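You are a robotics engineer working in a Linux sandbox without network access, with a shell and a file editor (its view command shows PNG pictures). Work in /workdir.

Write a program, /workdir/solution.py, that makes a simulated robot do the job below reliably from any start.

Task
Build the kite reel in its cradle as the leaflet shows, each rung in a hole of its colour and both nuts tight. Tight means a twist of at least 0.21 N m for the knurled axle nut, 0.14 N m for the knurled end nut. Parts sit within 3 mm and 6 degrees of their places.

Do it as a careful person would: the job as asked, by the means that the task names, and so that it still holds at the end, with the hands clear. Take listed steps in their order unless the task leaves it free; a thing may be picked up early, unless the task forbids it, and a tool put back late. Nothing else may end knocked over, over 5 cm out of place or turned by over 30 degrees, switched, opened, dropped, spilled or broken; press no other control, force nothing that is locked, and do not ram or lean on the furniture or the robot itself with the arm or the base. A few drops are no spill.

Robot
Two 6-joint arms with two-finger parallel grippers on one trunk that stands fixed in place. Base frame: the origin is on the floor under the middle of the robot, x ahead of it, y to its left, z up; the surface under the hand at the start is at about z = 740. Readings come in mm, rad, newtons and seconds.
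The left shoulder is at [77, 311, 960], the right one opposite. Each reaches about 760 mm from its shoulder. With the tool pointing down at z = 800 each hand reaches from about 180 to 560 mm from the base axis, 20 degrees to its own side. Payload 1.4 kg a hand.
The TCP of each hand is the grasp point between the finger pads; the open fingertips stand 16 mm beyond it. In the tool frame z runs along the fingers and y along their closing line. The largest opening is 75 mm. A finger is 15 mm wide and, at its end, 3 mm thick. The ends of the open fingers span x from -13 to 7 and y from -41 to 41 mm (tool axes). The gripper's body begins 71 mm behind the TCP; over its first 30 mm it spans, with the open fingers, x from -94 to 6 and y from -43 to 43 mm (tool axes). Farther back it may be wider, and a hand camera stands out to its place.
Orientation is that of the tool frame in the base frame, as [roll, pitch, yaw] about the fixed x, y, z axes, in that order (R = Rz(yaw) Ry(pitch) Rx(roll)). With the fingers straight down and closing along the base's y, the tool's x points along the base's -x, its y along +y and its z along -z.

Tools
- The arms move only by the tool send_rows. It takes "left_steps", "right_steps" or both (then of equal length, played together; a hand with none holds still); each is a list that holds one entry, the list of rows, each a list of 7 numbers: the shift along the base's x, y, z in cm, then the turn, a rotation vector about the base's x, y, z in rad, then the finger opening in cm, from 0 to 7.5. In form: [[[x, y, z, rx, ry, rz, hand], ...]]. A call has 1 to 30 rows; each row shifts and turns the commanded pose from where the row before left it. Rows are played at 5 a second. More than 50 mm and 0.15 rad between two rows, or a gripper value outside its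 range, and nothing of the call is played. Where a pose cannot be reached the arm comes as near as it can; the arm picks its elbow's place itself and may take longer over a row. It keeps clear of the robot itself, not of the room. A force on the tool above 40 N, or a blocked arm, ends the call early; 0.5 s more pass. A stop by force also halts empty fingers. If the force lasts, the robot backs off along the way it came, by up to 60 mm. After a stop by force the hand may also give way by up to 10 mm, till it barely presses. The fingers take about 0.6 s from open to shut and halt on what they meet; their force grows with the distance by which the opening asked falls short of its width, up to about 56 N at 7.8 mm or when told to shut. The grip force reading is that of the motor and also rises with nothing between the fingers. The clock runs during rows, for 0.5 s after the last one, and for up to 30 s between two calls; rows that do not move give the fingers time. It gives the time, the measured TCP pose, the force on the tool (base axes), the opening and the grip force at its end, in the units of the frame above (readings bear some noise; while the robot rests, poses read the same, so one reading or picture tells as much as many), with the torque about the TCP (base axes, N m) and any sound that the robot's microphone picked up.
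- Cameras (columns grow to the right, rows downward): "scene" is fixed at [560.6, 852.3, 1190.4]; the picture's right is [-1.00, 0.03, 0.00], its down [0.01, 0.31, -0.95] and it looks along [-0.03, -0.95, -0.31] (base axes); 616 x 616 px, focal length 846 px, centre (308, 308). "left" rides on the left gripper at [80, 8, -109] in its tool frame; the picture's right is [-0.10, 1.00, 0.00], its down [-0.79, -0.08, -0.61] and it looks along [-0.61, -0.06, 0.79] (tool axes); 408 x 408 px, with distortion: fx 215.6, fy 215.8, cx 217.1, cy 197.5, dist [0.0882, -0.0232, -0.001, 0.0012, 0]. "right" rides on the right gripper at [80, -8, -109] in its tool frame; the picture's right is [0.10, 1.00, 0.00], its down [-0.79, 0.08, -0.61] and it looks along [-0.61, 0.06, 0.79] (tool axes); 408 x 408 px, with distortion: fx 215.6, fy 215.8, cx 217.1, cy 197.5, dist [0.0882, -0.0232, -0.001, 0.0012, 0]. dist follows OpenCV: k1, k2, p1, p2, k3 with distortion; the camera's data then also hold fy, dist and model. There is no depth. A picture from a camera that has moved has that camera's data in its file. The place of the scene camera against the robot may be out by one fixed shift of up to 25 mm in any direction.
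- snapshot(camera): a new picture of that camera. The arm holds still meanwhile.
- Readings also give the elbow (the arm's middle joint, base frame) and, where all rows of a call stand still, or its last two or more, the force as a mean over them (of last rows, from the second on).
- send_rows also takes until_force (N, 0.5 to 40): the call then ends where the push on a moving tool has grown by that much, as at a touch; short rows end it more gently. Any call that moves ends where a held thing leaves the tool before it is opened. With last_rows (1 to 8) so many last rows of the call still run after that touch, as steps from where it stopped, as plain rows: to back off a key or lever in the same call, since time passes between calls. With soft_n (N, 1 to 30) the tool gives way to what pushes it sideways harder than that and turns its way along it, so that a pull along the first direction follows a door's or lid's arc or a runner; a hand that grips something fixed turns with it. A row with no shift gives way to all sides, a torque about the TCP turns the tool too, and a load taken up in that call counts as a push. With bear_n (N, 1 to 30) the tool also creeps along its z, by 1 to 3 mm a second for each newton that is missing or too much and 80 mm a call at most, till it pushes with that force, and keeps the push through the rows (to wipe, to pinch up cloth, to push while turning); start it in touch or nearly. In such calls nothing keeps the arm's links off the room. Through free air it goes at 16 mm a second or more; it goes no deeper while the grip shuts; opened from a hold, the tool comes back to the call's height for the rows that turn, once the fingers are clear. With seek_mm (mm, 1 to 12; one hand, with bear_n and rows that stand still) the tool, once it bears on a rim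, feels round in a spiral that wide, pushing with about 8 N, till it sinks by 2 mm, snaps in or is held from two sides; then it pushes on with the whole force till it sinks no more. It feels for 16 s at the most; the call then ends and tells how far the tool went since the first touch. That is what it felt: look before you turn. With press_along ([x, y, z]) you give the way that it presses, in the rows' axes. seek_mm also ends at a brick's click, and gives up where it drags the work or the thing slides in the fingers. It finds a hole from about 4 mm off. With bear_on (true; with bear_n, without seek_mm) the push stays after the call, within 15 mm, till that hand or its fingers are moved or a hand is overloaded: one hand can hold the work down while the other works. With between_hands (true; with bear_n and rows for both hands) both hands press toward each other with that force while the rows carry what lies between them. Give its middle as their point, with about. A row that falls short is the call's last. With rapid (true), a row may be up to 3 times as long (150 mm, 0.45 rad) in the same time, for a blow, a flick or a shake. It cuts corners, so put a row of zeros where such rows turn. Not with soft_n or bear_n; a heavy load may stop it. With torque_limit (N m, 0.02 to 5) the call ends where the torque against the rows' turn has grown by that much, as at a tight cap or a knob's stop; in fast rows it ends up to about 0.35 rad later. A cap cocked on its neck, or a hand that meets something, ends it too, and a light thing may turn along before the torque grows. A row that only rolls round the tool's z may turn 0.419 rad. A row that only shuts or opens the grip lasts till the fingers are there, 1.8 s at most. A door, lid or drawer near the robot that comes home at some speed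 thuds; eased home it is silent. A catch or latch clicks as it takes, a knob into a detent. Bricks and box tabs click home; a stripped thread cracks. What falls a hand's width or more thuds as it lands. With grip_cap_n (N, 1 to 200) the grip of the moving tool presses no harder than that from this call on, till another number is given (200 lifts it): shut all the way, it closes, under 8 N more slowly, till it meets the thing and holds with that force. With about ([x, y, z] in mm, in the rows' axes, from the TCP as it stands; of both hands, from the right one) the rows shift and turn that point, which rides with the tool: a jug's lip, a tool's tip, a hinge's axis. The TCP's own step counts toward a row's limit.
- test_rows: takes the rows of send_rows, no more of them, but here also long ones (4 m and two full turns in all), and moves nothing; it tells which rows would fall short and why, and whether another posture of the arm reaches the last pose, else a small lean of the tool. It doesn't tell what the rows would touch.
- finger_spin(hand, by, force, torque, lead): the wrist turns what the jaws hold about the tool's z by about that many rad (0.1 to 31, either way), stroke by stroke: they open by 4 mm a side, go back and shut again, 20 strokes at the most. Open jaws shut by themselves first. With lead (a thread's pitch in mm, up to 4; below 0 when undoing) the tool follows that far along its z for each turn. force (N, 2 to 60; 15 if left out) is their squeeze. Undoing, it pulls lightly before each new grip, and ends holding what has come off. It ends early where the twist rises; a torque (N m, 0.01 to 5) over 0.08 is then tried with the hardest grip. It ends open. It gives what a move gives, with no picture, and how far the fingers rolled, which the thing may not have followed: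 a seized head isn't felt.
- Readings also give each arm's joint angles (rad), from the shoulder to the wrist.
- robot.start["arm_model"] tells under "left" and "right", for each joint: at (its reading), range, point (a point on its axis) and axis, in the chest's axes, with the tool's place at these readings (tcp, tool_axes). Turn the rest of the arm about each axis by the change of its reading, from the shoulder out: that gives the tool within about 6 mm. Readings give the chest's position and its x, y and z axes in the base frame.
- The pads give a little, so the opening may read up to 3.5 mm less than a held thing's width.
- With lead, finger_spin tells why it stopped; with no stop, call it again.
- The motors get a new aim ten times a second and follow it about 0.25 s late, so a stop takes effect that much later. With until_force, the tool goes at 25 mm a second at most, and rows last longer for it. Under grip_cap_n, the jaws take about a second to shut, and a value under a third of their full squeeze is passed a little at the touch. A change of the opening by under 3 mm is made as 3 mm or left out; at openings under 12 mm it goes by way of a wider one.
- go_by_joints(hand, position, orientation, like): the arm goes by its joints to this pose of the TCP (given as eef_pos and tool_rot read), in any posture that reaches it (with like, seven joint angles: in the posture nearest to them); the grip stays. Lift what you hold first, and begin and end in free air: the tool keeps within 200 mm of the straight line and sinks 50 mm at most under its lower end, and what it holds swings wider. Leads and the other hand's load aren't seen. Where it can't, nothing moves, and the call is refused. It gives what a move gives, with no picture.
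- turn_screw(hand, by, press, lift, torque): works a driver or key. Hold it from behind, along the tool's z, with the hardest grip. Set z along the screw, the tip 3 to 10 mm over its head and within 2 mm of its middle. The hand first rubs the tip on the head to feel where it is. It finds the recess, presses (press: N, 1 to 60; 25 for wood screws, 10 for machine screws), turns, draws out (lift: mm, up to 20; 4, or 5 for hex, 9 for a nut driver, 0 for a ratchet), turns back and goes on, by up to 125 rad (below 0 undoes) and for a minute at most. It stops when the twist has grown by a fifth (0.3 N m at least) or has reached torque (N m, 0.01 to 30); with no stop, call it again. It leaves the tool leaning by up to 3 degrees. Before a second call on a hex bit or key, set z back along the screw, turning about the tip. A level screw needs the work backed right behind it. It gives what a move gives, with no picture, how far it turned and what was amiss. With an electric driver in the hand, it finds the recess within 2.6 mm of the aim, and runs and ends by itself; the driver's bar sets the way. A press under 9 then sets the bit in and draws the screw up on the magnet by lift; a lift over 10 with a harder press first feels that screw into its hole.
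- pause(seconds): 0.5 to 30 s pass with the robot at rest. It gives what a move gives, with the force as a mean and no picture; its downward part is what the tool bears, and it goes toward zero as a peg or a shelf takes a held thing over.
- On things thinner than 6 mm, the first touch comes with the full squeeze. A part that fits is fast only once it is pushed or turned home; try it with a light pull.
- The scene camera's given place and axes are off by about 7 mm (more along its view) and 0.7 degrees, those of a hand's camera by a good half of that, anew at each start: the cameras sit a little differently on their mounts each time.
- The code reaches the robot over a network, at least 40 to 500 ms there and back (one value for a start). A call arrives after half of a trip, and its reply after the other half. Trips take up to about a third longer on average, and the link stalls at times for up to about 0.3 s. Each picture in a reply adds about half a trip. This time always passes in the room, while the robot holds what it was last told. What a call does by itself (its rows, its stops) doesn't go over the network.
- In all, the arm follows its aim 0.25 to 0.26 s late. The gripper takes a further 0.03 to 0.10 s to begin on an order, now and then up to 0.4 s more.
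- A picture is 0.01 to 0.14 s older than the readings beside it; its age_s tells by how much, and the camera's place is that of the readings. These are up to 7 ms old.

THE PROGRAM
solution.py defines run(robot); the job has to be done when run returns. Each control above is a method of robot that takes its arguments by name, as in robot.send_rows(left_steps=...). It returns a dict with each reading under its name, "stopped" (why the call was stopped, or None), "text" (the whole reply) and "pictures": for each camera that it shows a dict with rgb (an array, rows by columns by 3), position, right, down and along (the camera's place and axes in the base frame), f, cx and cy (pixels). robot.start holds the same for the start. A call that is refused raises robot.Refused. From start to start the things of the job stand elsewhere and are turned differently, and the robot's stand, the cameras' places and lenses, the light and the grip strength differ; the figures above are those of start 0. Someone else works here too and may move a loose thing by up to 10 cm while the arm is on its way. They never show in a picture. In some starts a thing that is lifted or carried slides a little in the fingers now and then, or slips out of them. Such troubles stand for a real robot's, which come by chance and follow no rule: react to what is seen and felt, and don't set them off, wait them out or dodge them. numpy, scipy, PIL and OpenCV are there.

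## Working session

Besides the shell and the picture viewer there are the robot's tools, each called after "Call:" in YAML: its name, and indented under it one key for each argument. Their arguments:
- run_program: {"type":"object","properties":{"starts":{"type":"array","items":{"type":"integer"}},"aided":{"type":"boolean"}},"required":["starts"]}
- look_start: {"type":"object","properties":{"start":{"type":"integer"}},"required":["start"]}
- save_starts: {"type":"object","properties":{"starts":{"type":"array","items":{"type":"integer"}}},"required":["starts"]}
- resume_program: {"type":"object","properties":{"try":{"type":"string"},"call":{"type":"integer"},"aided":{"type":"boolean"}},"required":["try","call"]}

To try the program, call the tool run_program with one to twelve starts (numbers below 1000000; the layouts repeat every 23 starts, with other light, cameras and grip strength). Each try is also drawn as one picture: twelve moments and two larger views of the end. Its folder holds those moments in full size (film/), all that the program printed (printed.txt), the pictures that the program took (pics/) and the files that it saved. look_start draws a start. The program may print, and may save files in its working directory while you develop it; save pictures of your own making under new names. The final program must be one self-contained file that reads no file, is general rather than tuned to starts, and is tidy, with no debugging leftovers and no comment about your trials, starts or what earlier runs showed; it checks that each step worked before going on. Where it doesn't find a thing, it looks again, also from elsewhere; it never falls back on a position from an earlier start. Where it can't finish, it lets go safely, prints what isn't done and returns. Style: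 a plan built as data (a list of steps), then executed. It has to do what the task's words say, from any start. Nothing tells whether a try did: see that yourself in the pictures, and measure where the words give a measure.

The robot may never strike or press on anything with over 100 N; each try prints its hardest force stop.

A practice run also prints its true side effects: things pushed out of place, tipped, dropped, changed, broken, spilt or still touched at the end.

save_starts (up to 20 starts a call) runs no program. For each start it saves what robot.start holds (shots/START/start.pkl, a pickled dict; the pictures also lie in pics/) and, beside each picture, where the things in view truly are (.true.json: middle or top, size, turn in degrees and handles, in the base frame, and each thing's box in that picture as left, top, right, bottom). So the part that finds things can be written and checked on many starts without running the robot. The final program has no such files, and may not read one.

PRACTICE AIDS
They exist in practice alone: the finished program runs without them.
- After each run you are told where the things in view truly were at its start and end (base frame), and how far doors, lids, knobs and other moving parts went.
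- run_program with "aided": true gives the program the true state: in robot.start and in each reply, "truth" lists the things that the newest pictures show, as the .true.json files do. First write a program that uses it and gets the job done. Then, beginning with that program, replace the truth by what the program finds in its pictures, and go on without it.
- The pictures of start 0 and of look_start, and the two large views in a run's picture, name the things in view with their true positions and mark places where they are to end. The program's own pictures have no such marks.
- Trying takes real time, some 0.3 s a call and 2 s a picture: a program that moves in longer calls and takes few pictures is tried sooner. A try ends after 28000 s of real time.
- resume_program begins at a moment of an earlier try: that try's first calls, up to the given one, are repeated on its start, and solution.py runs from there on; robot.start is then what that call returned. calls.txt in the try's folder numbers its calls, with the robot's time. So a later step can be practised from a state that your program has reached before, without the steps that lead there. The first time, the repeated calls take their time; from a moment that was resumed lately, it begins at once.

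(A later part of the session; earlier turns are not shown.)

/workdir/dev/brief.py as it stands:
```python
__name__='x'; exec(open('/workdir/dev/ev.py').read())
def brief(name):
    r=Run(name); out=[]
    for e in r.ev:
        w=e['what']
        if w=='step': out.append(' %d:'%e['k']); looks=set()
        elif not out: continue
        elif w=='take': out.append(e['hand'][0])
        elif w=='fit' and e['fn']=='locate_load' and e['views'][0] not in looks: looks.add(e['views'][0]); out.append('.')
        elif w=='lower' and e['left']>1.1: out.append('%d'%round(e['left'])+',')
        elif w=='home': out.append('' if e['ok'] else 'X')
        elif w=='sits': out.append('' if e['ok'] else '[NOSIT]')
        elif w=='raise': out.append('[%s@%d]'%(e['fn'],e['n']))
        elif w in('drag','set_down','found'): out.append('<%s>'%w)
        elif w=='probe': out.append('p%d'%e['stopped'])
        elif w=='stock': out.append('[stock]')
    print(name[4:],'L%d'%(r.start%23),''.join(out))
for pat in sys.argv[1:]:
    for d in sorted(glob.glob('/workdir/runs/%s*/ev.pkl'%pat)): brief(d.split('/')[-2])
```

Call:
run_program:
  starts: [71,73,75,78,79,80,83,87,88,89,90,91]
  aided: true

```text
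start 71: the program ran to its end; ended at 1734 s after 838 calls; force stops 0; side effects: none; picture: runs/027_start71/film.png
truly, at the start (base frame, mm): red rung middle [511.0, 163.0, 782.0], turned -116.0 degrees; green rung middle [493.0, 125.0, 782.0], turned -116.0 degrees; red rung middle [456.0, 50.0, 782.0], turned -116.0 degrees; green rung middle [518.0, 66.0, 782.0], turned -116.0 degrees; red rung middle [536.0, 104.0, 782.0], turned -116.0 degrees; green rung middle [475.0, 87.0, 782.0], turned -116.0 degrees; red rung middle [499.0, 29.0, 782.0], turned -116.0 degrees; green rung middle [555.0, 142.0, 782.0], turned -116.0 degrees; top cheek middle [694.0, -330.0, 752.0], turned -103.0 degrees; hub tube middle [617.0, 225.0, 765.0], turned -86.0 degrees; steel washer middle [510.0, -257.0, 757.0], turned -81.0 degrees; finger guard middle [753.0, 61.0, 757.0], turned -82.0 degrees; rubber sleeve middle [750.0, -96.0, 775.0], turned 3.0 degrees; nylon washer middle [526.0, -356.0, 757.0], turned -81.0 degrees; knurled axle nut middle [452.0, -87.0, 747.0], turned 14.0 degrees; knurled end nut middle [478.0, -172.0, 749.0], turned -62.0 degrees
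truly, at the end (base frame, mm): red rung middle [604.0, -147.0, 817.0], turned -163.0 degrees; green rung middle [642.0, -145.0, 817.0], turned -121.0 degrees; red rung middle [667.0, -117.0, 816.0], turned -114.0 degrees; red rung middle [574.0, -83.0, 816.0], turned -149.0 degrees; green rung middle [666.0, -79.0, 816.0], turned -153.0 degrees; green rung middle [576.0, -121.0, 817.0], turned -132.0 degrees; top cheek middle [621.0, -100.0, 853.0], turned -82.0 degrees; hub tube middle [620.0, -100.0, 817.0], turned -128.0 degrees; steel washer middle [621.0, -100.0, 867.0], turned -101.0 degrees; finger guard middle [620.0, -101.0, 885.0], turned -49.0 degrees; rubber sleeve middle [620.0, -100.0, 923.0], turned -101.0 degrees; nylon washer middle [621.0, -100.0, 960.0], turned -53.0 degrees; knurled axle nut middle [621.0, -100.0, 876.0], turned -13.0 degrees; knurled end nut middle [621.0, -100.0, 973.0], turned -60.0 degrees; end cap middle [512.0, 402.0, 759.0], turned -90.0 degrees; end cap middle [512.0, 358.0, 759.0], turned -90.0 degrees
Could not gather the far parts yet: the fingers did not close on the finger guard.
The reel is built.
calls 838 cpu 96 last step 17

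start 73: the program ran to its end; ended at 1571 s after 845 calls; force stops 0; side effects: none; picture: runs/027_start73/film.png
truly, at the start (base frame, mm): red rung middle [442.0, 316.0, 782.0], turned -106.0 degrees; green rung middle [431.0, 276.0, 782.0], turned -106.0 degrees; red rung middle [407.0, 195.0, 782.0], turned -106.0 degrees; green rung middle [465.0, 222.0, 782.0], turned -106.0 degrees; red rung middle [477.0, 263.0, 782.0], turned -106.0 degrees; green rung middle [419.0, 236.0, 782.0], turned -106.0 degrees; red rung middle [453.0, 182.0, 782.0], turned -106.0 degrees; green rung middle [488.0, 303.0, 782.0], turned -106.0 degrees; top cheek middle [637.0, -147.0, 752.0], turned -177.0 degrees; hub tube middle [702.0, 28.0, 765.0], turned 101.0 degrees; steel washer middle [432.0, -111.0, 757.0], turned -89.0 degrees; finger guard middle [703.0, 226.0, 757.0], turned -91.0 degrees; rubber sleeve middle [386.0, 391.0, 775.0], turned -11.0 degrees; nylon washer middle [434.0, -211.0, 757.0], turned -89.0 degrees; knurled axle nut middle [748.0, -43.0, 747.0], turned 0.0 degrees; knurled end nut middle [515.0, -265.0, 749.0], turned -61.0 degrees
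truly, at the end (base frame, mm): red rung middle [569.0, 102.0, 817.0], turned -127.0 degrees; green rung middle [533.0, 86.0, 817.0], turned -127.0 degrees; red rung middle [518.0, 49.0, 817.0], turned -138.0 degrees; green rung middle [606.0, 88.0, 817.0], turned -149.0 degrees; green rung middle [534.0, 13.0, 817.0], turned -126.0 degrees; top cheek middle [570.0, 50.0, 853.0], turned -179.0 degrees; hub tube middle [570.0, 50.0, 817.0], turned 123.0 degrees; steel washer middle [570.0, 50.0, 867.0], turned -54.0 degrees; finger guard middle [703.0, 226.0, 757.0], turned -91.0 degrees; rubber sleeve middle [386.0, 391.0, 775.0], turned -11.0 degrees; nylon washer middle [434.0, -211.0, 757.0], turned -89.0 degrees; knurled axle nut middle [570.0, 50.0, 876.0], turned -143.0 degrees; knurled end nut middle [515.0, -265.0, 749.0], turned -61.0 degrees; end cap middle [462.0, 464.0, 759.0], turned -90.0 degrees; end cap middle [462.0, 508.0, 759.0], turned -90.0 degrees; spacer tube middle [518.0, 464.0, 778.0], turned -90.0 degrees
Could not gather the far parts yet: the axle nut is not where it was left.
Could not gather the far parts yet: the axle nut is no longer where it was.
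Could not fit the axle nut yet: no arm can bring the axle nut to its place.
Could not fit the axle nut yet: the axle nut does not sit in its place.
Could not fit the axle nut yet: no axle nut is to be seen.
Could not fit the axle nut yet: no axle nut is to be seen.
Could not fit the axle nut yet: no axle nut is to be seen.
Stopped: 5 tries to fit the axle nut failed. Not done: fit the axle nut; tighten the axle nut; fit the finger guard; fit the rubber sleeve; fit the nylon washer; fit the end nut; tighten the end nut.
calls 845 cpu 103 last step 11

start 75: the program ran to its end; ended at 673 s after 340 calls; force stops 0; side effects: none; picture: runs/027_start75/film.png
truly, at the start (base frame, mm): red rung middle [465.0, 157.0, 782.0], turned -83.0 degrees; green rung middle [470.0, 115.0, 782.0], turned -83.0 degrees; red rung middle [480.0, 32.0, 782.0], turned -83.0 degrees; green rung middle [523.0, 79.0, 782.0], turned -83.0 degrees; red rung middle [518.0, 121.0, 782.0], turned -83.0 degrees; green rung middle [475.0, 73.0, 782.0], turned -83.0 degrees; red rung middle [528.0, 37.0, 782.0], turned -83.0 degrees; green rung middle [513.0, 162.0, 782.0], turned -83.0 degrees; top cheek middle [673.0, -378.0, 752.0], turned -8.0 degrees; hub tube middle [700.0, -16.0, 765.0], turned -28.0 degrees; steel washer middle [489.0, -286.0, 757.0], turned -87.0 degrees; finger guard middle [632.0, 39.0, 757.0], turned -90.0 degrees; rubber sleeve middle [422.0, -197.0, 775.0], turned 167.0 degrees; nylon washer middle [495.0, -386.0, 757.0], turned -87.0 degrees; knurled axle nut middle [451.0, -331.0, 752.0], turned 103.0 degrees; knurled end nut middle [398.0, -265.0, 749.0], turned -154.0 degrees
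truly, at the end (base frame, mm): red rung middle [571.0, -98.0, 817.0], turned -147.0 degrees; green rung middle [608.0, -113.0, 817.0], turned -129.0 degrees; red rung middle [623.0, -150.0, 817.0], turned -42.0 degrees; green rung middle [534.0, -186.0, 817.0], turned -110.0 degrees; green rung middle [607.0, -187.0, 817.0], turned -67.0 degrees; red rung middle [570.0, -201.0, 817.0], turned -103.0 degrees; green rung middle [534.0, -112.0, 817.0], turned -87.0 degrees; top cheek middle [673.0, -378.0, 752.0], turned -8.0 degrees; hub tube middle [570.0, -150.0, 817.0], turned 1.0 degrees; steel washer middle [490.0, -286.0, 757.0], turned -87.0 degrees; finger guard middle [632.0, 39.0, 757.0], turned -90.0 degrees; rubber sleeve middle [422.0, -197.0, 775.0], turned 167.0 degrees; nylon washer middle [495.0, -386.0, 757.0], turned -87.0 degrees; knurled axle nut middle [412.0, -353.0, 747.0], turned -144.0 degrees; knurled end nut middle [398.0, -265.0, 749.0], turned -154.0 degrees; crank cheek middle [571.0, -149.0, 863.0], turned -90.0 degrees
Could not fit the green rung in hole 7 yet: the right arm was held back by its reach or by the other arm.
Could not fit the green rung in hole 7 yet: the right arm has no clear way.
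Could not fit the green rung in hole 7 yet: the right arm has no clear way.
Could not fit the green rung in hole 7 yet: the right arm has no clear way.
Could not fit the green rung in hole 7 yet: the right arm has no clear way.
Stopped: 5 tries to fit the green rung in hole 7 failed. Not done: fit the green rung in hole 7; fit the red rung in hole 0; fit the top cheek; fit the steel washer; fit the axle nut; tighten the axle nut; fit the finger guard; fit the rubber sleeve; fit the nylon washer; fit the end nut; tighten the end nut.
calls 340 cpu 51 last step 7

start 78: the program ran to its end; ended at 1644 s after 727 calls; force stops 0; side effects: none; picture: runs/027_start78/film.png
truly, at the start (base frame, mm): red rung middle [491.0, 228.0, 782.0], turned -89.0 degrees; green rung middle [492.0, 186.0, 782.0], turned -89.0 degrees; red rung middle [493.0, 102.0, 782.0], turned -89.0 degrees; green rung middle [540.0, 145.0, 782.0], turned -89.0 degrees; red rung middle [540.0, 187.0, 782.0], turned -89.0 degrees; green rung middle [492.0, 144.0, 782.0], turned -89.0 degrees; red rung middle [541.0, 103.0, 782.0], turned -89.0 degrees; green rung middle [539.0, 229.0, 782.0], turned -89.0 degrees; top cheek middle [646.0, -274.0, 752.0], turned -49.0 degrees; hub tube middle [396.0, 273.0, 765.0], turned 22.0 degrees; steel washer middle [487.0, -208.0, 757.0], turned -89.0 degrees; finger guard middle [626.0, 121.0, 757.0], turned -92.0 degrees; rubber sleeve middle [802.0, 204.0, 775.0], turned 163.0 degrees; nylon washer middle [489.0, -308.0, 757.0], turned -89.0 degrees; knurled axle nut middle [408.0, -125.0, 747.0], turned -69.0 degrees; knurled end nut middle [506.0, -374.0, 757.0], turned 155.0 degrees
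truly, at the end (base frame, mm): red rung middle [572.0, 2.0, 817.0], turned -108.0 degrees; green rung middle [609.0, -14.0, 817.0], turned -157.0 degrees; red rung middle [623.0, -52.0, 817.0], turned -56.0 degrees; green rung middle [533.0, -86.0, 817.0], turned -101.0 degrees; red rung middle [519.0, -48.0, 817.0], turned -107.0 degrees; green rung middle [606.0, -88.0, 817.0], turned -86.0 degrees; red rung middle [569.0, -102.0, 817.0], turned -113.0 degrees; green rung middle [535.0, -12.0, 817.0], turned -117.0 degrees; top cheek middle [571.0, -50.0, 853.0], turned -47.0 degrees; hub tube middle [570.0, -50.0, 817.0], turned -10.0 degrees; steel washer middle [571.0, -50.0, 867.0], turned -68.0 degrees; finger guard middle [570.0, -49.0, 885.0], turned -62.0 degrees; rubber sleeve middle [571.0, -49.0, 923.0], turned 144.0 degrees; nylon washer middle [570.0, -50.0, 960.0], turned -67.0 degrees; knurled axle nut middle [571.0, -50.0, 876.0], turned -86.0 degrees; knurled end nut middle [571.0, -50.0, 973.0], turned 120.0 degrees
The reel is built.
calls 727 cpu 61 last step 17

start 79: the program ran to its end; ended at 771 s after 389 calls; force stops 0; side effects: none; picture: runs/027_start79/film.png
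truly, at the start (base frame, mm): red rung middle [475.0, 263.0, 782.0], turned -80.0 degrees; green rung middle [482.0, 221.0, 782.0], turned -80.0 degrees; red rung middle [496.0, 138.0, 782.0], turned -80.0 degrees; green rung middle [537.0, 188.0, 782.0], turned -80.0 degrees; red rung middle [530.0, 229.0, 782.0], turned -80.0 degrees; green rung middle [489.0, 180.0, 782.0], turned -80.0 degrees; red rung middle [544.0, 146.0, 782.0], turned -80.0 degrees; green rung middle [523.0, 271.0, 782.0], turned -80.0 degrees; top cheek middle [707.0, -251.0, 752.0], turned 69.0 degrees; hub tube middle [768.0, 139.0, 765.0], turned 67.0 degrees; steel washer middle [550.0, -153.0, 757.0], turned -92.0 degrees; finger guard middle [653.0, 154.0, 757.0], turned -106.0 degrees; rubber sleeve middle [615.0, 344.0, 775.0], turned -55.0 degrees; nylon washer middle [546.0, -253.0, 757.0], turned -92.0 degrees; knurled axle nut middle [453.0, -213.0, 747.0], turned 102.0 degrees; knurled end nut middle [575.0, -289.0, 757.0], turned -81.0 degrees
truly, at the end (base frame, mm): red rung middle [672.0, 0.0, 817.0], turned -141.0 degrees; green rung middle [657.0, 37.0, 817.0], turned -125.0 degrees; red rung middle [619.0, -51.0, 817.0], turned -105.0 degrees; green rung middle [523.0, 212.0, 764.0], turned -151.0 degrees; red rung middle [621.0, 53.0, 817.0], turned -106.0 degrees; green rung middle [656.0, -37.0, 817.0], turned -54.0 degrees; red rung middle [544.0, 146.0, 782.0], turned -80.0 degrees; green rung middle [583.0, -36.0, 817.0], turned -109.0 degrees; top cheek middle [707.0, -251.0, 752.0], turned 69.0 degrees; hub tube middle [620.0, 1.0, 817.0], turned 49.0 degrees; steel washer middle [550.0, -153.0, 757.0], turned -92.0 degrees; finger guard middle [653.0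, 154.0, 757.0], turned -106.0 degrees; rubber sleeve middle [615.0, 344.0, 775.0], turned -55.0 degrees; nylon washer middle [546.0, -253.0, 757.0], turned -92.0 degrees; knurled axle nut middle [453.0, -213.0, 747.0], turned 102.0 degrees; knurled end nut middle [575.0, -289.0, 757.0], turned -81.0 degrees
Could not fit the green rung in hole 7 yet: the green rung is no longer where it was.
Could not fit the green rung in hole 7 yet: no arm can bring the green rung to its place.
Could not fit the green rung in hole 7 yet: no arm can bring the green rung to its place.
Could not fit the green rung in hole 7 yet: no arm can bring the green rung to its place.
Could not fit the green rung in hole 7 yet: no arm can bring the green rung to its place.
Stopped: 5 tries to fit the green rung in hole 7 failed. Not done: fit the green rung in hole 7; fit the red rung in hole 0; fit the top cheek; fit the steel washer; fit the axle nut; tighten the axle nut; fit the finger guard; fit the rubber sleeve; fit the nylon washer; fit the end nut; tighten the end nut.
calls 389 cpu 67 last step 7

start 80: the program ran to its end; ended at 560 s after 233 calls; force stops 0; side effects: none; picture: runs/027_start80/film.png
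truly, at the start (base frame, mm): red rung middle [549.0, 361.0, 782.0], turned -111.0 degrees; green rung middle [535.0, 321.0, 782.0], turned -111.0 degrees; red rung middle [505.0, 243.0, 782.0], turned -111.0 degrees; green rung middle [565.0, 265.0, 782.0], turned -111.0 degrees; red rung middle [580.0, 304.0, 782.0], turned -111.0 degrees; green rung middle [520.0, 282.0, 782.0], turned -111.0 degrees; red rung middle [550.0, 226.0, 782.0], turned -111.0 degrees; green rung middle [594.0, 344.0, 782.0], turned -111.0 degrees; top cheek middle [709.0, -192.0, 752.0], turned 87.0 degrees; hub tube middle [721.0, 265.0, 773.0], turned -96.0 degrees; steel washer middle [526.0, -82.0, 757.0], turned -104.0 degrees; finger guard middle [740.0, 197.0, 757.0], turned -91.0 degrees; rubber sleeve middle [471.0, 93.0, 775.0], turned -117.0 degrees; nylon washer middle [502.0, -179.0, 757.0], turned -104.0 degrees; knurled axle nut middle [749.0, -50.0, 747.0], turned 48.0 degrees; knurled end nut middle [468.0, -136.0, 755.0], turned -66.0 degrees
truly, at the end (base frame, mm): red rung middle [621.0, 102.0, 817.0], turned -125.0 degrees; green rung middle [657.0, 13.0, 817.0], turned -95.0 degrees; red rung middle [673.0, 50.0, 817.0], turned 176.0 degrees; green rung middle [565.0, 265.0, 782.0], turned -111.0 degrees; red rung middle [580.0, 304.0, 782.0], turned -111.0 degrees; green rung middle [658.0, 86.0, 817.0], turned -161.0 degrees; red rung middle [550.0, 226.0, 782.0], turned -111.0 degrees; green rung middle [595.0, 344.0, 782.0], turned -111.0 degrees; top cheek middle [709.0, -192.0, 752.0], turned 87.0 degrees; hub tube middle [620.0, 50.0, 817.0], turned -164.0 degrees; steel washer middle [526.0, -82.0, 757.0], turned -104.0 degrees; finger guard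 middle [740.0, 197.0, 757.0], turned -91.0 degrees; rubber sleeve middle [471.0, 93.0, 775.0], turned -117.0 degrees; nylon washer middle [502.0, -179.0, 757.0], turned -104.0 degrees; knurled axle nut middle [746.0, -52.0, 747.0], turned 50.0 degrees; knurled end nut middle [468.0, -136.0, 755.0], turned -66.0 degrees
Could not fit the red rung in hole 6 yet: the left arm was held back by its reach or by the other arm.
Could not fit the red rung in hole 6 yet: the left arm has no clear way.
Could not fit the red rung in hole 6 yet: the left arm has no clear way.
Could not fit the red rung in hole 6 yet: the left arm has no clear way.
Could not fit the red rung in hole 6 yet: the left arm has no clear way.
Stopped: 5 tries to fit the red rung in hole 6 failed. Not done: fit the red rung in hole 6; fit the red rung in hole 2; fit the green rung in hole 7; fit the green rung in hole 1; fit the red rung in hole 0; fit the top cheek; fit the steel washer; fit the axle nut; tighten the axle nut; fit the finger guard; fit the rubber sleeve; fit the nylon washer; fit the end nut; tighten the end nut.
calls 233 cpu 46 last step 4

start 83: the program ran to its end; ended at 1544 s after 750 calls; force stops 0; side effects: none; picture: runs/027_start83/film.png
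truly, at the start (base frame, mm): red rung middle [474.0, 264.0, 782.0], turned -85.0 degrees; green rung middle [478.0, 222.0, 782.0], turned -85.0 degrees; red rung middle [485.0, 139.0, 782.0], turned -85.0 degrees; green rung middle [529.0, 185.0, 782.0], turned -85.0 degrees; red rung middle [525.0, 227.0, 782.0], turned -85.0 degrees; green rung middle [481.0, 181.0, 782.0], turned -85.0 degrees; red rung middle [533.0, 143.0, 782.0], turned -85.0 degrees; green rung middle [521.0, 269.0, 782.0], turned -85.0 degrees; top cheek middle [695.0, -236.0, 752.0], turned 178.0 degrees; hub tube middle [663.0, 344.0, 765.0], turned 169.0 degrees; steel washer middle [483.0, -121.0, 757.0], turned -80.0 degrees; finger guard middle [771.0, 157.0, 757.0], turned -63.0 degrees; rubber sleeve middle [745.0, -107.0, 775.0], turned 46.0 degrees; nylon washer middle [500.0, -219.0, 757.0], turned -80.0 degrees; knurled axle nut middle [595.0, -119.0, 747.0], turned -16.0 degrees; knurled end nut middle [540.0, -293.0, 755.0], turned -89.0 degrees
truly, at the end (base frame, mm): green rung middle [657.0, 37.0, 817.0], turned -131.0 degrees; red rung middle [620.0, -52.0, 817.0], turned -106.0 degrees; green rung middle [583.0, 37.0, 817.0], turned -109.0 degrees; red rung middle [620.0, 52.0, 817.0], turned -109.0 degrees; red rung middle [568.0, 0.0, 817.0], turned -112.0 degrees; top cheek middle [620.0, 0.0, 853.0], turned 180.0 degrees; hub tube middle [620.0, 0.0, 817.0], turned 121.0 degrees; steel washer middle [621.0, 0.0, 867.0], turned -96.0 degrees; finger guard middle [620.0, 0.0, 885.0], turned -78.0 degrees; rubber sleeve middle [620.0, 1.0, 923.0], turned 57.0 degrees; nylon washer middle [620.0, 0.0, 960.0], turned -71.0 degrees; knurled axle nut middle [620.0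, 0.0, 876.0], turned -15.0 degrees; knurled end nut middle [620.0, 0.0, 973.0], turned 19.0 degrees; end cap middle [512.0, 414.0, 759.0], turned -90.0 degrees; end cap middle [512.0, 458.0, 759.0], turned -90.0 degrees; end cap middle [512.0, 502.0, 759.0], turned -90.0 degrees
Could not fit the axle nut yet: the fingers did not close on the axle nut.
The reel is built.
calls 750 cpu 67 last step 17

start 87: the program ran to its end; ended at 1698 s after 789 calls; force stops 0; side effects: none; picture: runs/027_start87/film.png
truly, at the start (base frame, mm): red rung middle [498.0, 180.0, 782.0], turned -105.0 degrees; green rung middle [487.0, 139.0, 782.0], turned -105.0 degrees; red rung middle [465.0, 58.0, 782.0], turned -105.0 degrees; green rung middle [522.0, 86.0, 782.0], turned -105.0 degrees; red rung middle [533.0, 127.0, 782.0], turned -105.0 degrees; green rung middle [476.0, 99.0, 782.0], turned -105.0 degrees; red rung middle [511.0, 46.0, 782.0], turned -105.0 degrees; green rung middle [544.0, 167.0, 782.0], turned -105.0 degrees; top cheek middle [700.0, -305.0, 752.0], turned -90.0 degrees; hub tube middle [762.0, 197.0, 765.0], turned 26.0 degrees; steel washer middle [470.0, -157.0, 757.0], turned -89.0 degrees; finger guard middle [679.0, 62.0, 757.0], turned -89.0 degrees; rubber sleeve middle [622.0, 239.0, 775.0], turned -16.0 degrees; nylon washer middle [473.0, -257.0, 757.0], turned -89.0 degrees; knurled axle nut middle [430.0, -19.0, 747.0], turned 5.0 degrees; knurled end nut middle [546.0, -247.0, 749.0], turned 125.0 degrees
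truly, at the end (base frame, mm): red rung middle [672.0, -100.0, 817.0], turned -81.0 degrees; green rung middle [583.0, -135.0, 817.0], turned -126.0 degrees; red rung middle [568.0, -98.0, 817.0], turned -123.0 degrees; green rung middle [656.0, -137.0, 817.0], turned -97.0 degrees; red rung middle [619.0, -151.0, 817.0], turned -127.0 degrees; top cheek middle [620.0, -99.0, 853.0], turned -91.0 degrees; hub tube middle [620.0, -99.0, 817.0], turned -11.0 degrees; steel washer middle [620.0, -99.0, 867.0], turned -79.0 degrees; finger guard middle [620.0, -99.0, 885.0], turned -82.0 degrees; rubber sleeve middle [620.0, -99.0, 923.0], turned -60.0 degrees; nylon washer middle [620.0, -99.0, 960.0], turned -74.0 degrees; knurled axle nut middle [620.0, -99.0, 876.0], turned -31.0 degrees; knurled end nut middle [620.0, -99.0, 973.0], turned 139.0 degrees; end cap middle [512.0, 402.0, 759.0], turned -90.0 degrees; end cap middle [512.0, 358.0, 759.0], turned -90.0 degrees; end cap middle [512.0, 446.0, 759.0], turned -90.0 degrees
Could not fit the end nut yet: the end nut is no longer where it was.
Could not fit the end nut yet: the end nut cannot be seated from this grip.
The reel is built.
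calls 789 cpu 74 last step 17

start 88: the program ran to its end; ended at 1633 s after 723 calls; force stops 0; side effects: none; picture: runs/027_start88/film.png
truly, at the start (base frame, mm): red rung middle [487.0, 327.0, 782.0], turned -113.0 degrees; green rung middle [471.0, 288.0, 782.0], turned -113.0 degrees; red rung middle [438.0, 211.0, 782.0], turned -113.0 degrees; green rung middle [499.0, 231.0, 782.0], turned -113.0 degrees; red rung middle [515.0, 270.0, 782.0], turned -113.0 degrees; green rung middle [454.0, 250.0, 782.0], turned -113.0 degrees; red rung middle [482.0, 192.0, 782.0], turned -113.0 degrees; green rung middle [531.0, 308.0, 782.0], turned -113.0 degrees; top cheek middle [642.0, -232.0, 752.0], turned -19.0 degrees; hub tube middle [731.0, 274.0, 765.0], turned 22.0 degrees; steel washer middle [485.0, -145.0, 757.0], turned -90.0 degrees; finger guard middle [640.0, 166.0, 757.0], turned -86.0 degrees; rubber sleeve middle [698.0, 19.0, 775.0], turned -51.0 degrees; nylon washer middle [485.0, -245.0, 757.0], turned -90.0 degrees; knurled axle nut middle [438.0, -64.0, 747.0], turned -156.0 degrees; knurled end nut middle [438.0, -151.0, 754.0], turned -87.0 degrees
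truly, at the end (base frame, mm): red rung middle [569.0, -52.0, 817.0], turned -100.0 degrees; green rung middle [535.0, 38.0, 817.0], turned -129.0 degrees; red rung middle [519.0, 2.0, 817.0], turned -143.0 degrees; green rung middle [608.0, 36.0, 817.0], turned -161.0 degrees; top cheek middle [571.0, 0.0, 853.0], turned -47.0 degrees; steel washer middle [571.0, 0.0, 867.0], turned -99.0 degrees; finger guard middle [571.0, 1.0, 885.0], turned -129.0 degrees; rubber sleeve middle [571.0, 0.0, 923.0], turned -17.0 degrees; nylon washer middle [570.0, 0.0, 960.0], turned -76.0 degrees; knurled end nut middle [571.0, 0.0, 973.0], turned -26.0 degrees; end cap middle [462.0, 414.0, 759.0], turned -90.0 degrees; end cap middle [462.0, 458.0, 759.0], turned -90.0 degrees; end cap middle [462.0, 502.0, 759.0], turned -90.0 degrees; spacer tube middle [518.0, 414.0, 778.0], turned -90.0 degrees; spacer tube middle [518.0, 458.0, 778.0], turned -90.0 degrees; end cap middle [462.0, 546.0, 759.0], turned -90.0 degrees
The reel is built.
calls 723 cpu 81 last step 17

start 89: the program ran to its end; ended at 1755 s after 774 calls; force stops 0; side effects: none; picture: runs/027_start89/film.png
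truly, at the start (base frame, mm): red rung middle [539.0, 275.0, 782.0], turned -96.0 degrees; green rung middle [534.0, 233.0, 782.0], turned -96.0 degrees; red rung middle [525.0, 150.0, 782.0], turned -96.0 degrees; green rung middle [577.0, 186.0, 782.0], turned -96.0 degrees; red rung middle [582.0, 228.0, 782.0], turned -96.0 degrees; green rung middle [530.0, 192.0, 782.0], turned -96.0 degrees; red rung middle [573.0, 145.0, 782.0], turned -96.0 degrees; green rung middle [587.0, 270.0, 782.0], turned -96.0 degrees; top cheek middle [680.0, -216.0, 752.0], turned 96.0 degrees; hub tube middle [669.0, 213.0, 765.0], turned -9.0 degrees; steel washer middle [544.0, -128.0, 757.0], turned -97.0 degrees; finger guard middle [795.0, 166.0, 757.0], turned -77.0 degrees; rubber sleeve middle [467.0, 165.0, 775.0], turned 2.0 degrees; nylon washer middle [533.0, -227.0, 757.0], turned -97.0 degrees; knurled axle nut middle [454.0, -242.0, 747.0], turned -65.0 degrees; knurled end nut middle [500.0, -304.0, 755.0], turned 80.0 degrees
truly, at the end (base frame, mm): top cheek middle [621.0, 0.0, 853.0], turned 89.0 degrees; rubber sleeve middle [620.0, 0.0, 923.0], turned -12.0 degrees; nylon washer middle [621.0, 0.0, 960.0], turned -79.0 degrees; knurled end nut middle [621.0, 0.0, 973.0], turned -173.0 degrees; end cap middle [512.0, 414.0, 759.0], turned -90.0 degrees; end cap middle [512.0, 458.0, 759.0], turned -90.0 degrees; end cap middle [512.0, 502.0, 759.0], turned -90.0 degrees; spacer tube middle [568.0, 414.0, 778.0], turned -90.0 degrees; end cap middle [512.0, 546.0, 759.0], turned -90.0 degrees; spacer tube middle [568.0, 458.0, 778.0], turned -90.0 degrees; parts board middle [540.0, 480.0, 752.0], turned -90.0 degrees; spacer tube middle [568.0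, 502.0, 778.0], turned -90.0 degrees; spacer tube middle [568.0, 546.0, 778.0], turned -90.0 degrees; rung stand middle [546.0, 204.0, 748.0], turned -92.0 degrees; nut board middle [536.0, -204.0, 747.0], turned -96.0 degrees
Could not fit the finger guard yet: the fingers did not close on the finger guard.
The reel is built.
calls 774 cpu 67 last step 17

start 90: the program ran to its end; ended at 1456 s after 696 calls; force stops 0; side effects: none; picture: runs/027_start90/film.png
truly, at the start (base frame, mm): red rung middle [496.0, 182.0, 782.0], turned -107.0 degrees; green rung middle [484.0, 142.0, 782.0], turned -107.0 degrees; red rung middle [460.0, 62.0, 782.0], turned -107.0 degrees; green rung middle [518.0, 88.0, 782.0], turned -107.0 degrees; red rung middle [530.0, 128.0, 782.0], turned -107.0 degrees; green rung middle [472.0, 102.0, 782.0], turned -107.0 degrees; red rung middle [506.0, 48.0, 782.0], turned -107.0 degrees; green rung middle [542.0, 169.0, 782.0], turned -107.0 degrees; top cheek middle [658.0, -314.0, 752.0], turned 96.0 degrees; hub tube middle [729.0, -115.0, 765.0], turned 173.0 degrees; steel washer middle [486.0, -257.0, 757.0], turned -92.0 degrees; finger guard middle [638.0, 67.0, 757.0], turned -92.0 degrees; rubber sleeve middle [725.0, 185.0, 775.0], turned -137.0 degrees; nylon washer middle [483.0, -357.0, 757.0], turned -92.0 degrees; knurled axle nut middle [423.0, -107.0, 747.0], turned 172.0 degrees; knurled end nut middle [541.0, -210.0, 749.0], turned -149.0 degrees
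truly, at the end (base frame, mm): red rung middle [569.0, -152.0, 817.0], turned -144.0 degrees; green rung middle [608.0, -64.0, 817.0], turned -143.0 degrees; red rung middle [622.0, -101.0, 817.0], turned -83.0 degrees; green rung middle [534.0, -62.0, 817.0], turned -121.0 degrees; red rung middle [518.0, -99.0, 817.0], turned -115.0 degrees; red rung middle [572.0, -48.0, 817.0], turned -146.0 degrees; green rung middle [533.0, -136.0, 817.0], turned -128.0 degrees; top cheek middle [570.0, -100.0, 853.0], turned 89.0 degrees; hub tube middle [571.0, -100.0, 817.0], turned 156.0 degrees; steel washer middle [570.0, -100.0, 867.0], turned -81.0 degrees; finger guard middle [570.0, -99.0, 885.0], turned -93.0 degrees; rubber sleeve middle [570.0, -99.0, 923.0], turned -164.0 degrees; nylon washer middle [570.0, -100.0, 960.0], turned -55.0 degrees; knurled axle nut middle [570.0, -100.0, 876.0], turned 151.0 degrees; knurled end nut middle [570.0, -100.0, 973.0], turned 146.0 degrees; end cap middle [462.0, 402.0, 759.0], turned -90.0 degrees
The reel is built.
calls 696 cpu 71 last step 17

start 91: the program ran to its end; ended at 1805 s after 927 calls; force stops 0; side effects: none; picture: runs/027_start91/film.png
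truly, at the start (base frame, mm): red rung middle [420.0, 329.0, 782.0], turned -84.0 degrees; green rung middle [424.0, 288.0, 782.0], turned -84.0 degrees; red rung middle [434.0, 204.0, 782.0], turned -84.0 degrees; green rung middle [477.0, 251.0, 782.0], turned -84.0 degrees; red rung middle [472.0, 293.0, 782.0], turned -84.0 degrees; green rung middle [429.0, 246.0, 782.0], turned -84.0 degrees; red rung middle [482.0, 210.0, 782.0], turned -84.0 degrees; green rung middle [467.0, 335.0, 782.0], turned -84.0 degrees; top cheek middle [690.0, -195.0, 752.0], turned -95.0 degrees; hub tube middle [730.0, 134.0, 765.0], turned 168.0 degrees; steel washer middle [500.0, -89.0, 757.0], turned -91.0 degrees; finger guard middle [623.0, 267.0, 757.0], turned -80.0 degrees; rubber sleeve middle [709.0, 337.0, 775.0], turned 8.0 degrees; nylon washer middle [499.0, -189.0, 757.0], turned -91.0 degrees; knurled axle nut middle [618.0, -76.0, 747.0], turned 98.0 degrees; knurled end nut middle [412.0, -196.0, 749.0], turned -91.0 degrees
truly, at the end (base frame, mm): green rung middle [607.0, 12.0, 817.0], turned -91.0 degrees; red rung middle [569.0, -2.0, 817.0], turned -106.0 degrees; green rung middle [533.0, 14.0, 817.0], turned -118.0 degrees; top cheek middle [570.0, 49.0, 853.0], turned -91.0 degrees; hub tube middle [570.0, 50.0, 817.0], turned 155.0 degrees; steel washer middle [570.0, 49.0, 867.0], turned -91.0 degrees; finger guard middle [570.0, 50.0, 885.0], turned -70.0 degrees; rubber sleeve middle [570.0, 50.0, 923.0], turned -28.0 degrees; nylon washer middle [571.0, 41.0, 968.0], turned -125.0 degrees; knurled axle nut middle [571.0, 50.0, 876.0], turned 51.0 degrees; knurled end nut middle [412.0, -196.0, 749.0], turned -91.0 degrees; rung stand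 middle [450.0, 270.0, 748.0], turned -84.0 degrees; parts board middle [490.0, 530.0, 752.0], turned -90.0 degrees; yellow long spar middle [654.0, 464.0, 876.0], turned -90.0 degrees; blue long spar middle [654.0, 508.0, 876.0], turned -90.0 degrees; nut board middle [499.0, -164.0, 747.0], turned -91.0 degrees
Backing off, as the nylon washer has swung in the fingers.
Could not fit the nylon washer yet: the nylon washer does not sit in its place.
Could not fit the nylon washer yet: no nylon washer is to be seen.
Could not fit the nylon washer yet: no nylon washer is to be seen.
Could not fit the nylon washer yet: no nylon washer is to be seen.
Could not fit the nylon washer yet: no arm can bring the nylon washer to its place.
Stopped: 5 tries to fit the nylon washer failed. Not done: fit the nylon washer; fit the end nut; tighten the end nut.
calls 927 cpu 112 last step 15
```

```bash
cd /workdir; python dev/brief.py 027 | cut -c1-520
```

```text
start71 L2  -1:<drag><found>[take@93][bring_near@93][stock]<drag><found>l<set_down><found>r<set_down><found> 0:l. 1:r..4,. 2:l.. 3:r.5,. 4:r.. 5:r.. 6:r.4,. 7:l.. 8:r... 9:r..35, 10:r. 11:r..5, 12:p0 13:r..87,86,86,X.39,2, 14:r.85,2, 15:r. 16:r.. 17:p0
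start73 L4  -1:<drag>[find_again@83][bring_near@83][stock][drag@111][bring_near@111][stock]<drag><found> 0:l.. 1:l... 2:l... 3:r.5,. 4:l..4,. 5:r.. 6:r.5,. 7:l.. 8:l.. 9:r..3, 10:l.9,8, 11:<drag><found>[stock]<drag><found>r...[NOSIT][NOSIT][stock][stock][stock]
start75 L6  -1:r<set_down><found> 0:r. 1:r... 2:r.. 3:l..6,. 4:r.. 5:r..6,. 6:r.. 7:r.5,.[put@340]
start78 L9  -1:l<set_down><found> 0:r.. 1:r..4,. 2:r..4,. 3:l.. 4:r.4,. 5:l.4,. 6:r.. 7:l.. 8:r.. 9:r.36,7,1, 10:r. 11:r. 12:p0 13:l. 14:l.81, 15:r.. 16:r.. 17:p0
start79 L10  -1: 0:l.. 1:l.. 2:r.. 3:l.4,. 4:r.. 5:l.. 6:l.4,. 7:[take@283][stock][stock][stock][stock]
start80 L11  -1:<drag><found> 0:l.50,18,4, 1:l.4,. 2:l.. 3:l.. 4:l.5,.[put@232]
start83 L14  -1: 0:l.85,51,1, 1:l.4,. 2:r.4,. 3:l.4,. 4:r.. 5:l.4,. 6:l.. 7:l.5,. 8:r.5,. 9:r. 10:r..8,4,4,X4,4,4,X7,4,3, 11:[take@438][stock]r. 12:p0 13:l. 14:r. 15:r. 16:r..X.. 17:p0
start87 L18  -1: 0:l.86,81,31,17, 1:r.. 2:r.5,. 3:l.3,. 4:r... 5:r..4,. 6:r.5,. 7:l.. 8:r.. 9:r. 10:r.104,9, 11:r. 12:p0 13:l... 14:l.84,2, 15:r.. 16:[take@624][stock]r[put@660]<set_down>[stock]r.. 17:p0
start88 L19  -1: 0:l. 1:l.. 2:l... 3:r.4,. 4:l.4,. 5:l.4,. 6:r.. 7:l.5,. 8:l.5,. 9:r.36,7, 10:r.104,38,11,11,9,X8, 11:r. 12:p0 13:l...6, 14:l..20,5, 15:r.11,[NOSIT] 16:l.. 17:p0
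start89 L20  -1:<drag><found> 0:l.1, 1:r.4,. 2:r.6,. 3:l.. 4:r.4,. 5:l.. 6:l.6,. 7:l.. 8:l.. 9:r. 10:l. 11:r. 12:p0 13:[take@529][stock]<drag><found>l. 14:l.83,52,39, 15:r.. 16:r.. 17:p0
start90 L21  -1: 0:r. 1:r.5,. 2:l.. 3:r.5,. 4:r... 5:r..5,. 6:r.. 7:l.. 8:r.5,. 9:r.. 10:r. 11:r. 12:p0 13:r.2, 14:l.. 15:r..10,8, 16:r... 17:p0
start91 L22  -1: 0:l.86,81, 1:r.. 2:l.4,. 3:r.. 4:l... 5:r.5,. 6:r.5,. 7:l.. 8:l.5,. 9:r. 10:l. 11:r. 12:p0 13:l.. 14:l.1, 15:l.9,7,7,X.[insert@600]...6,5,4,.[NOSIT][NOSIT][stock][stock][stock][stock]
```

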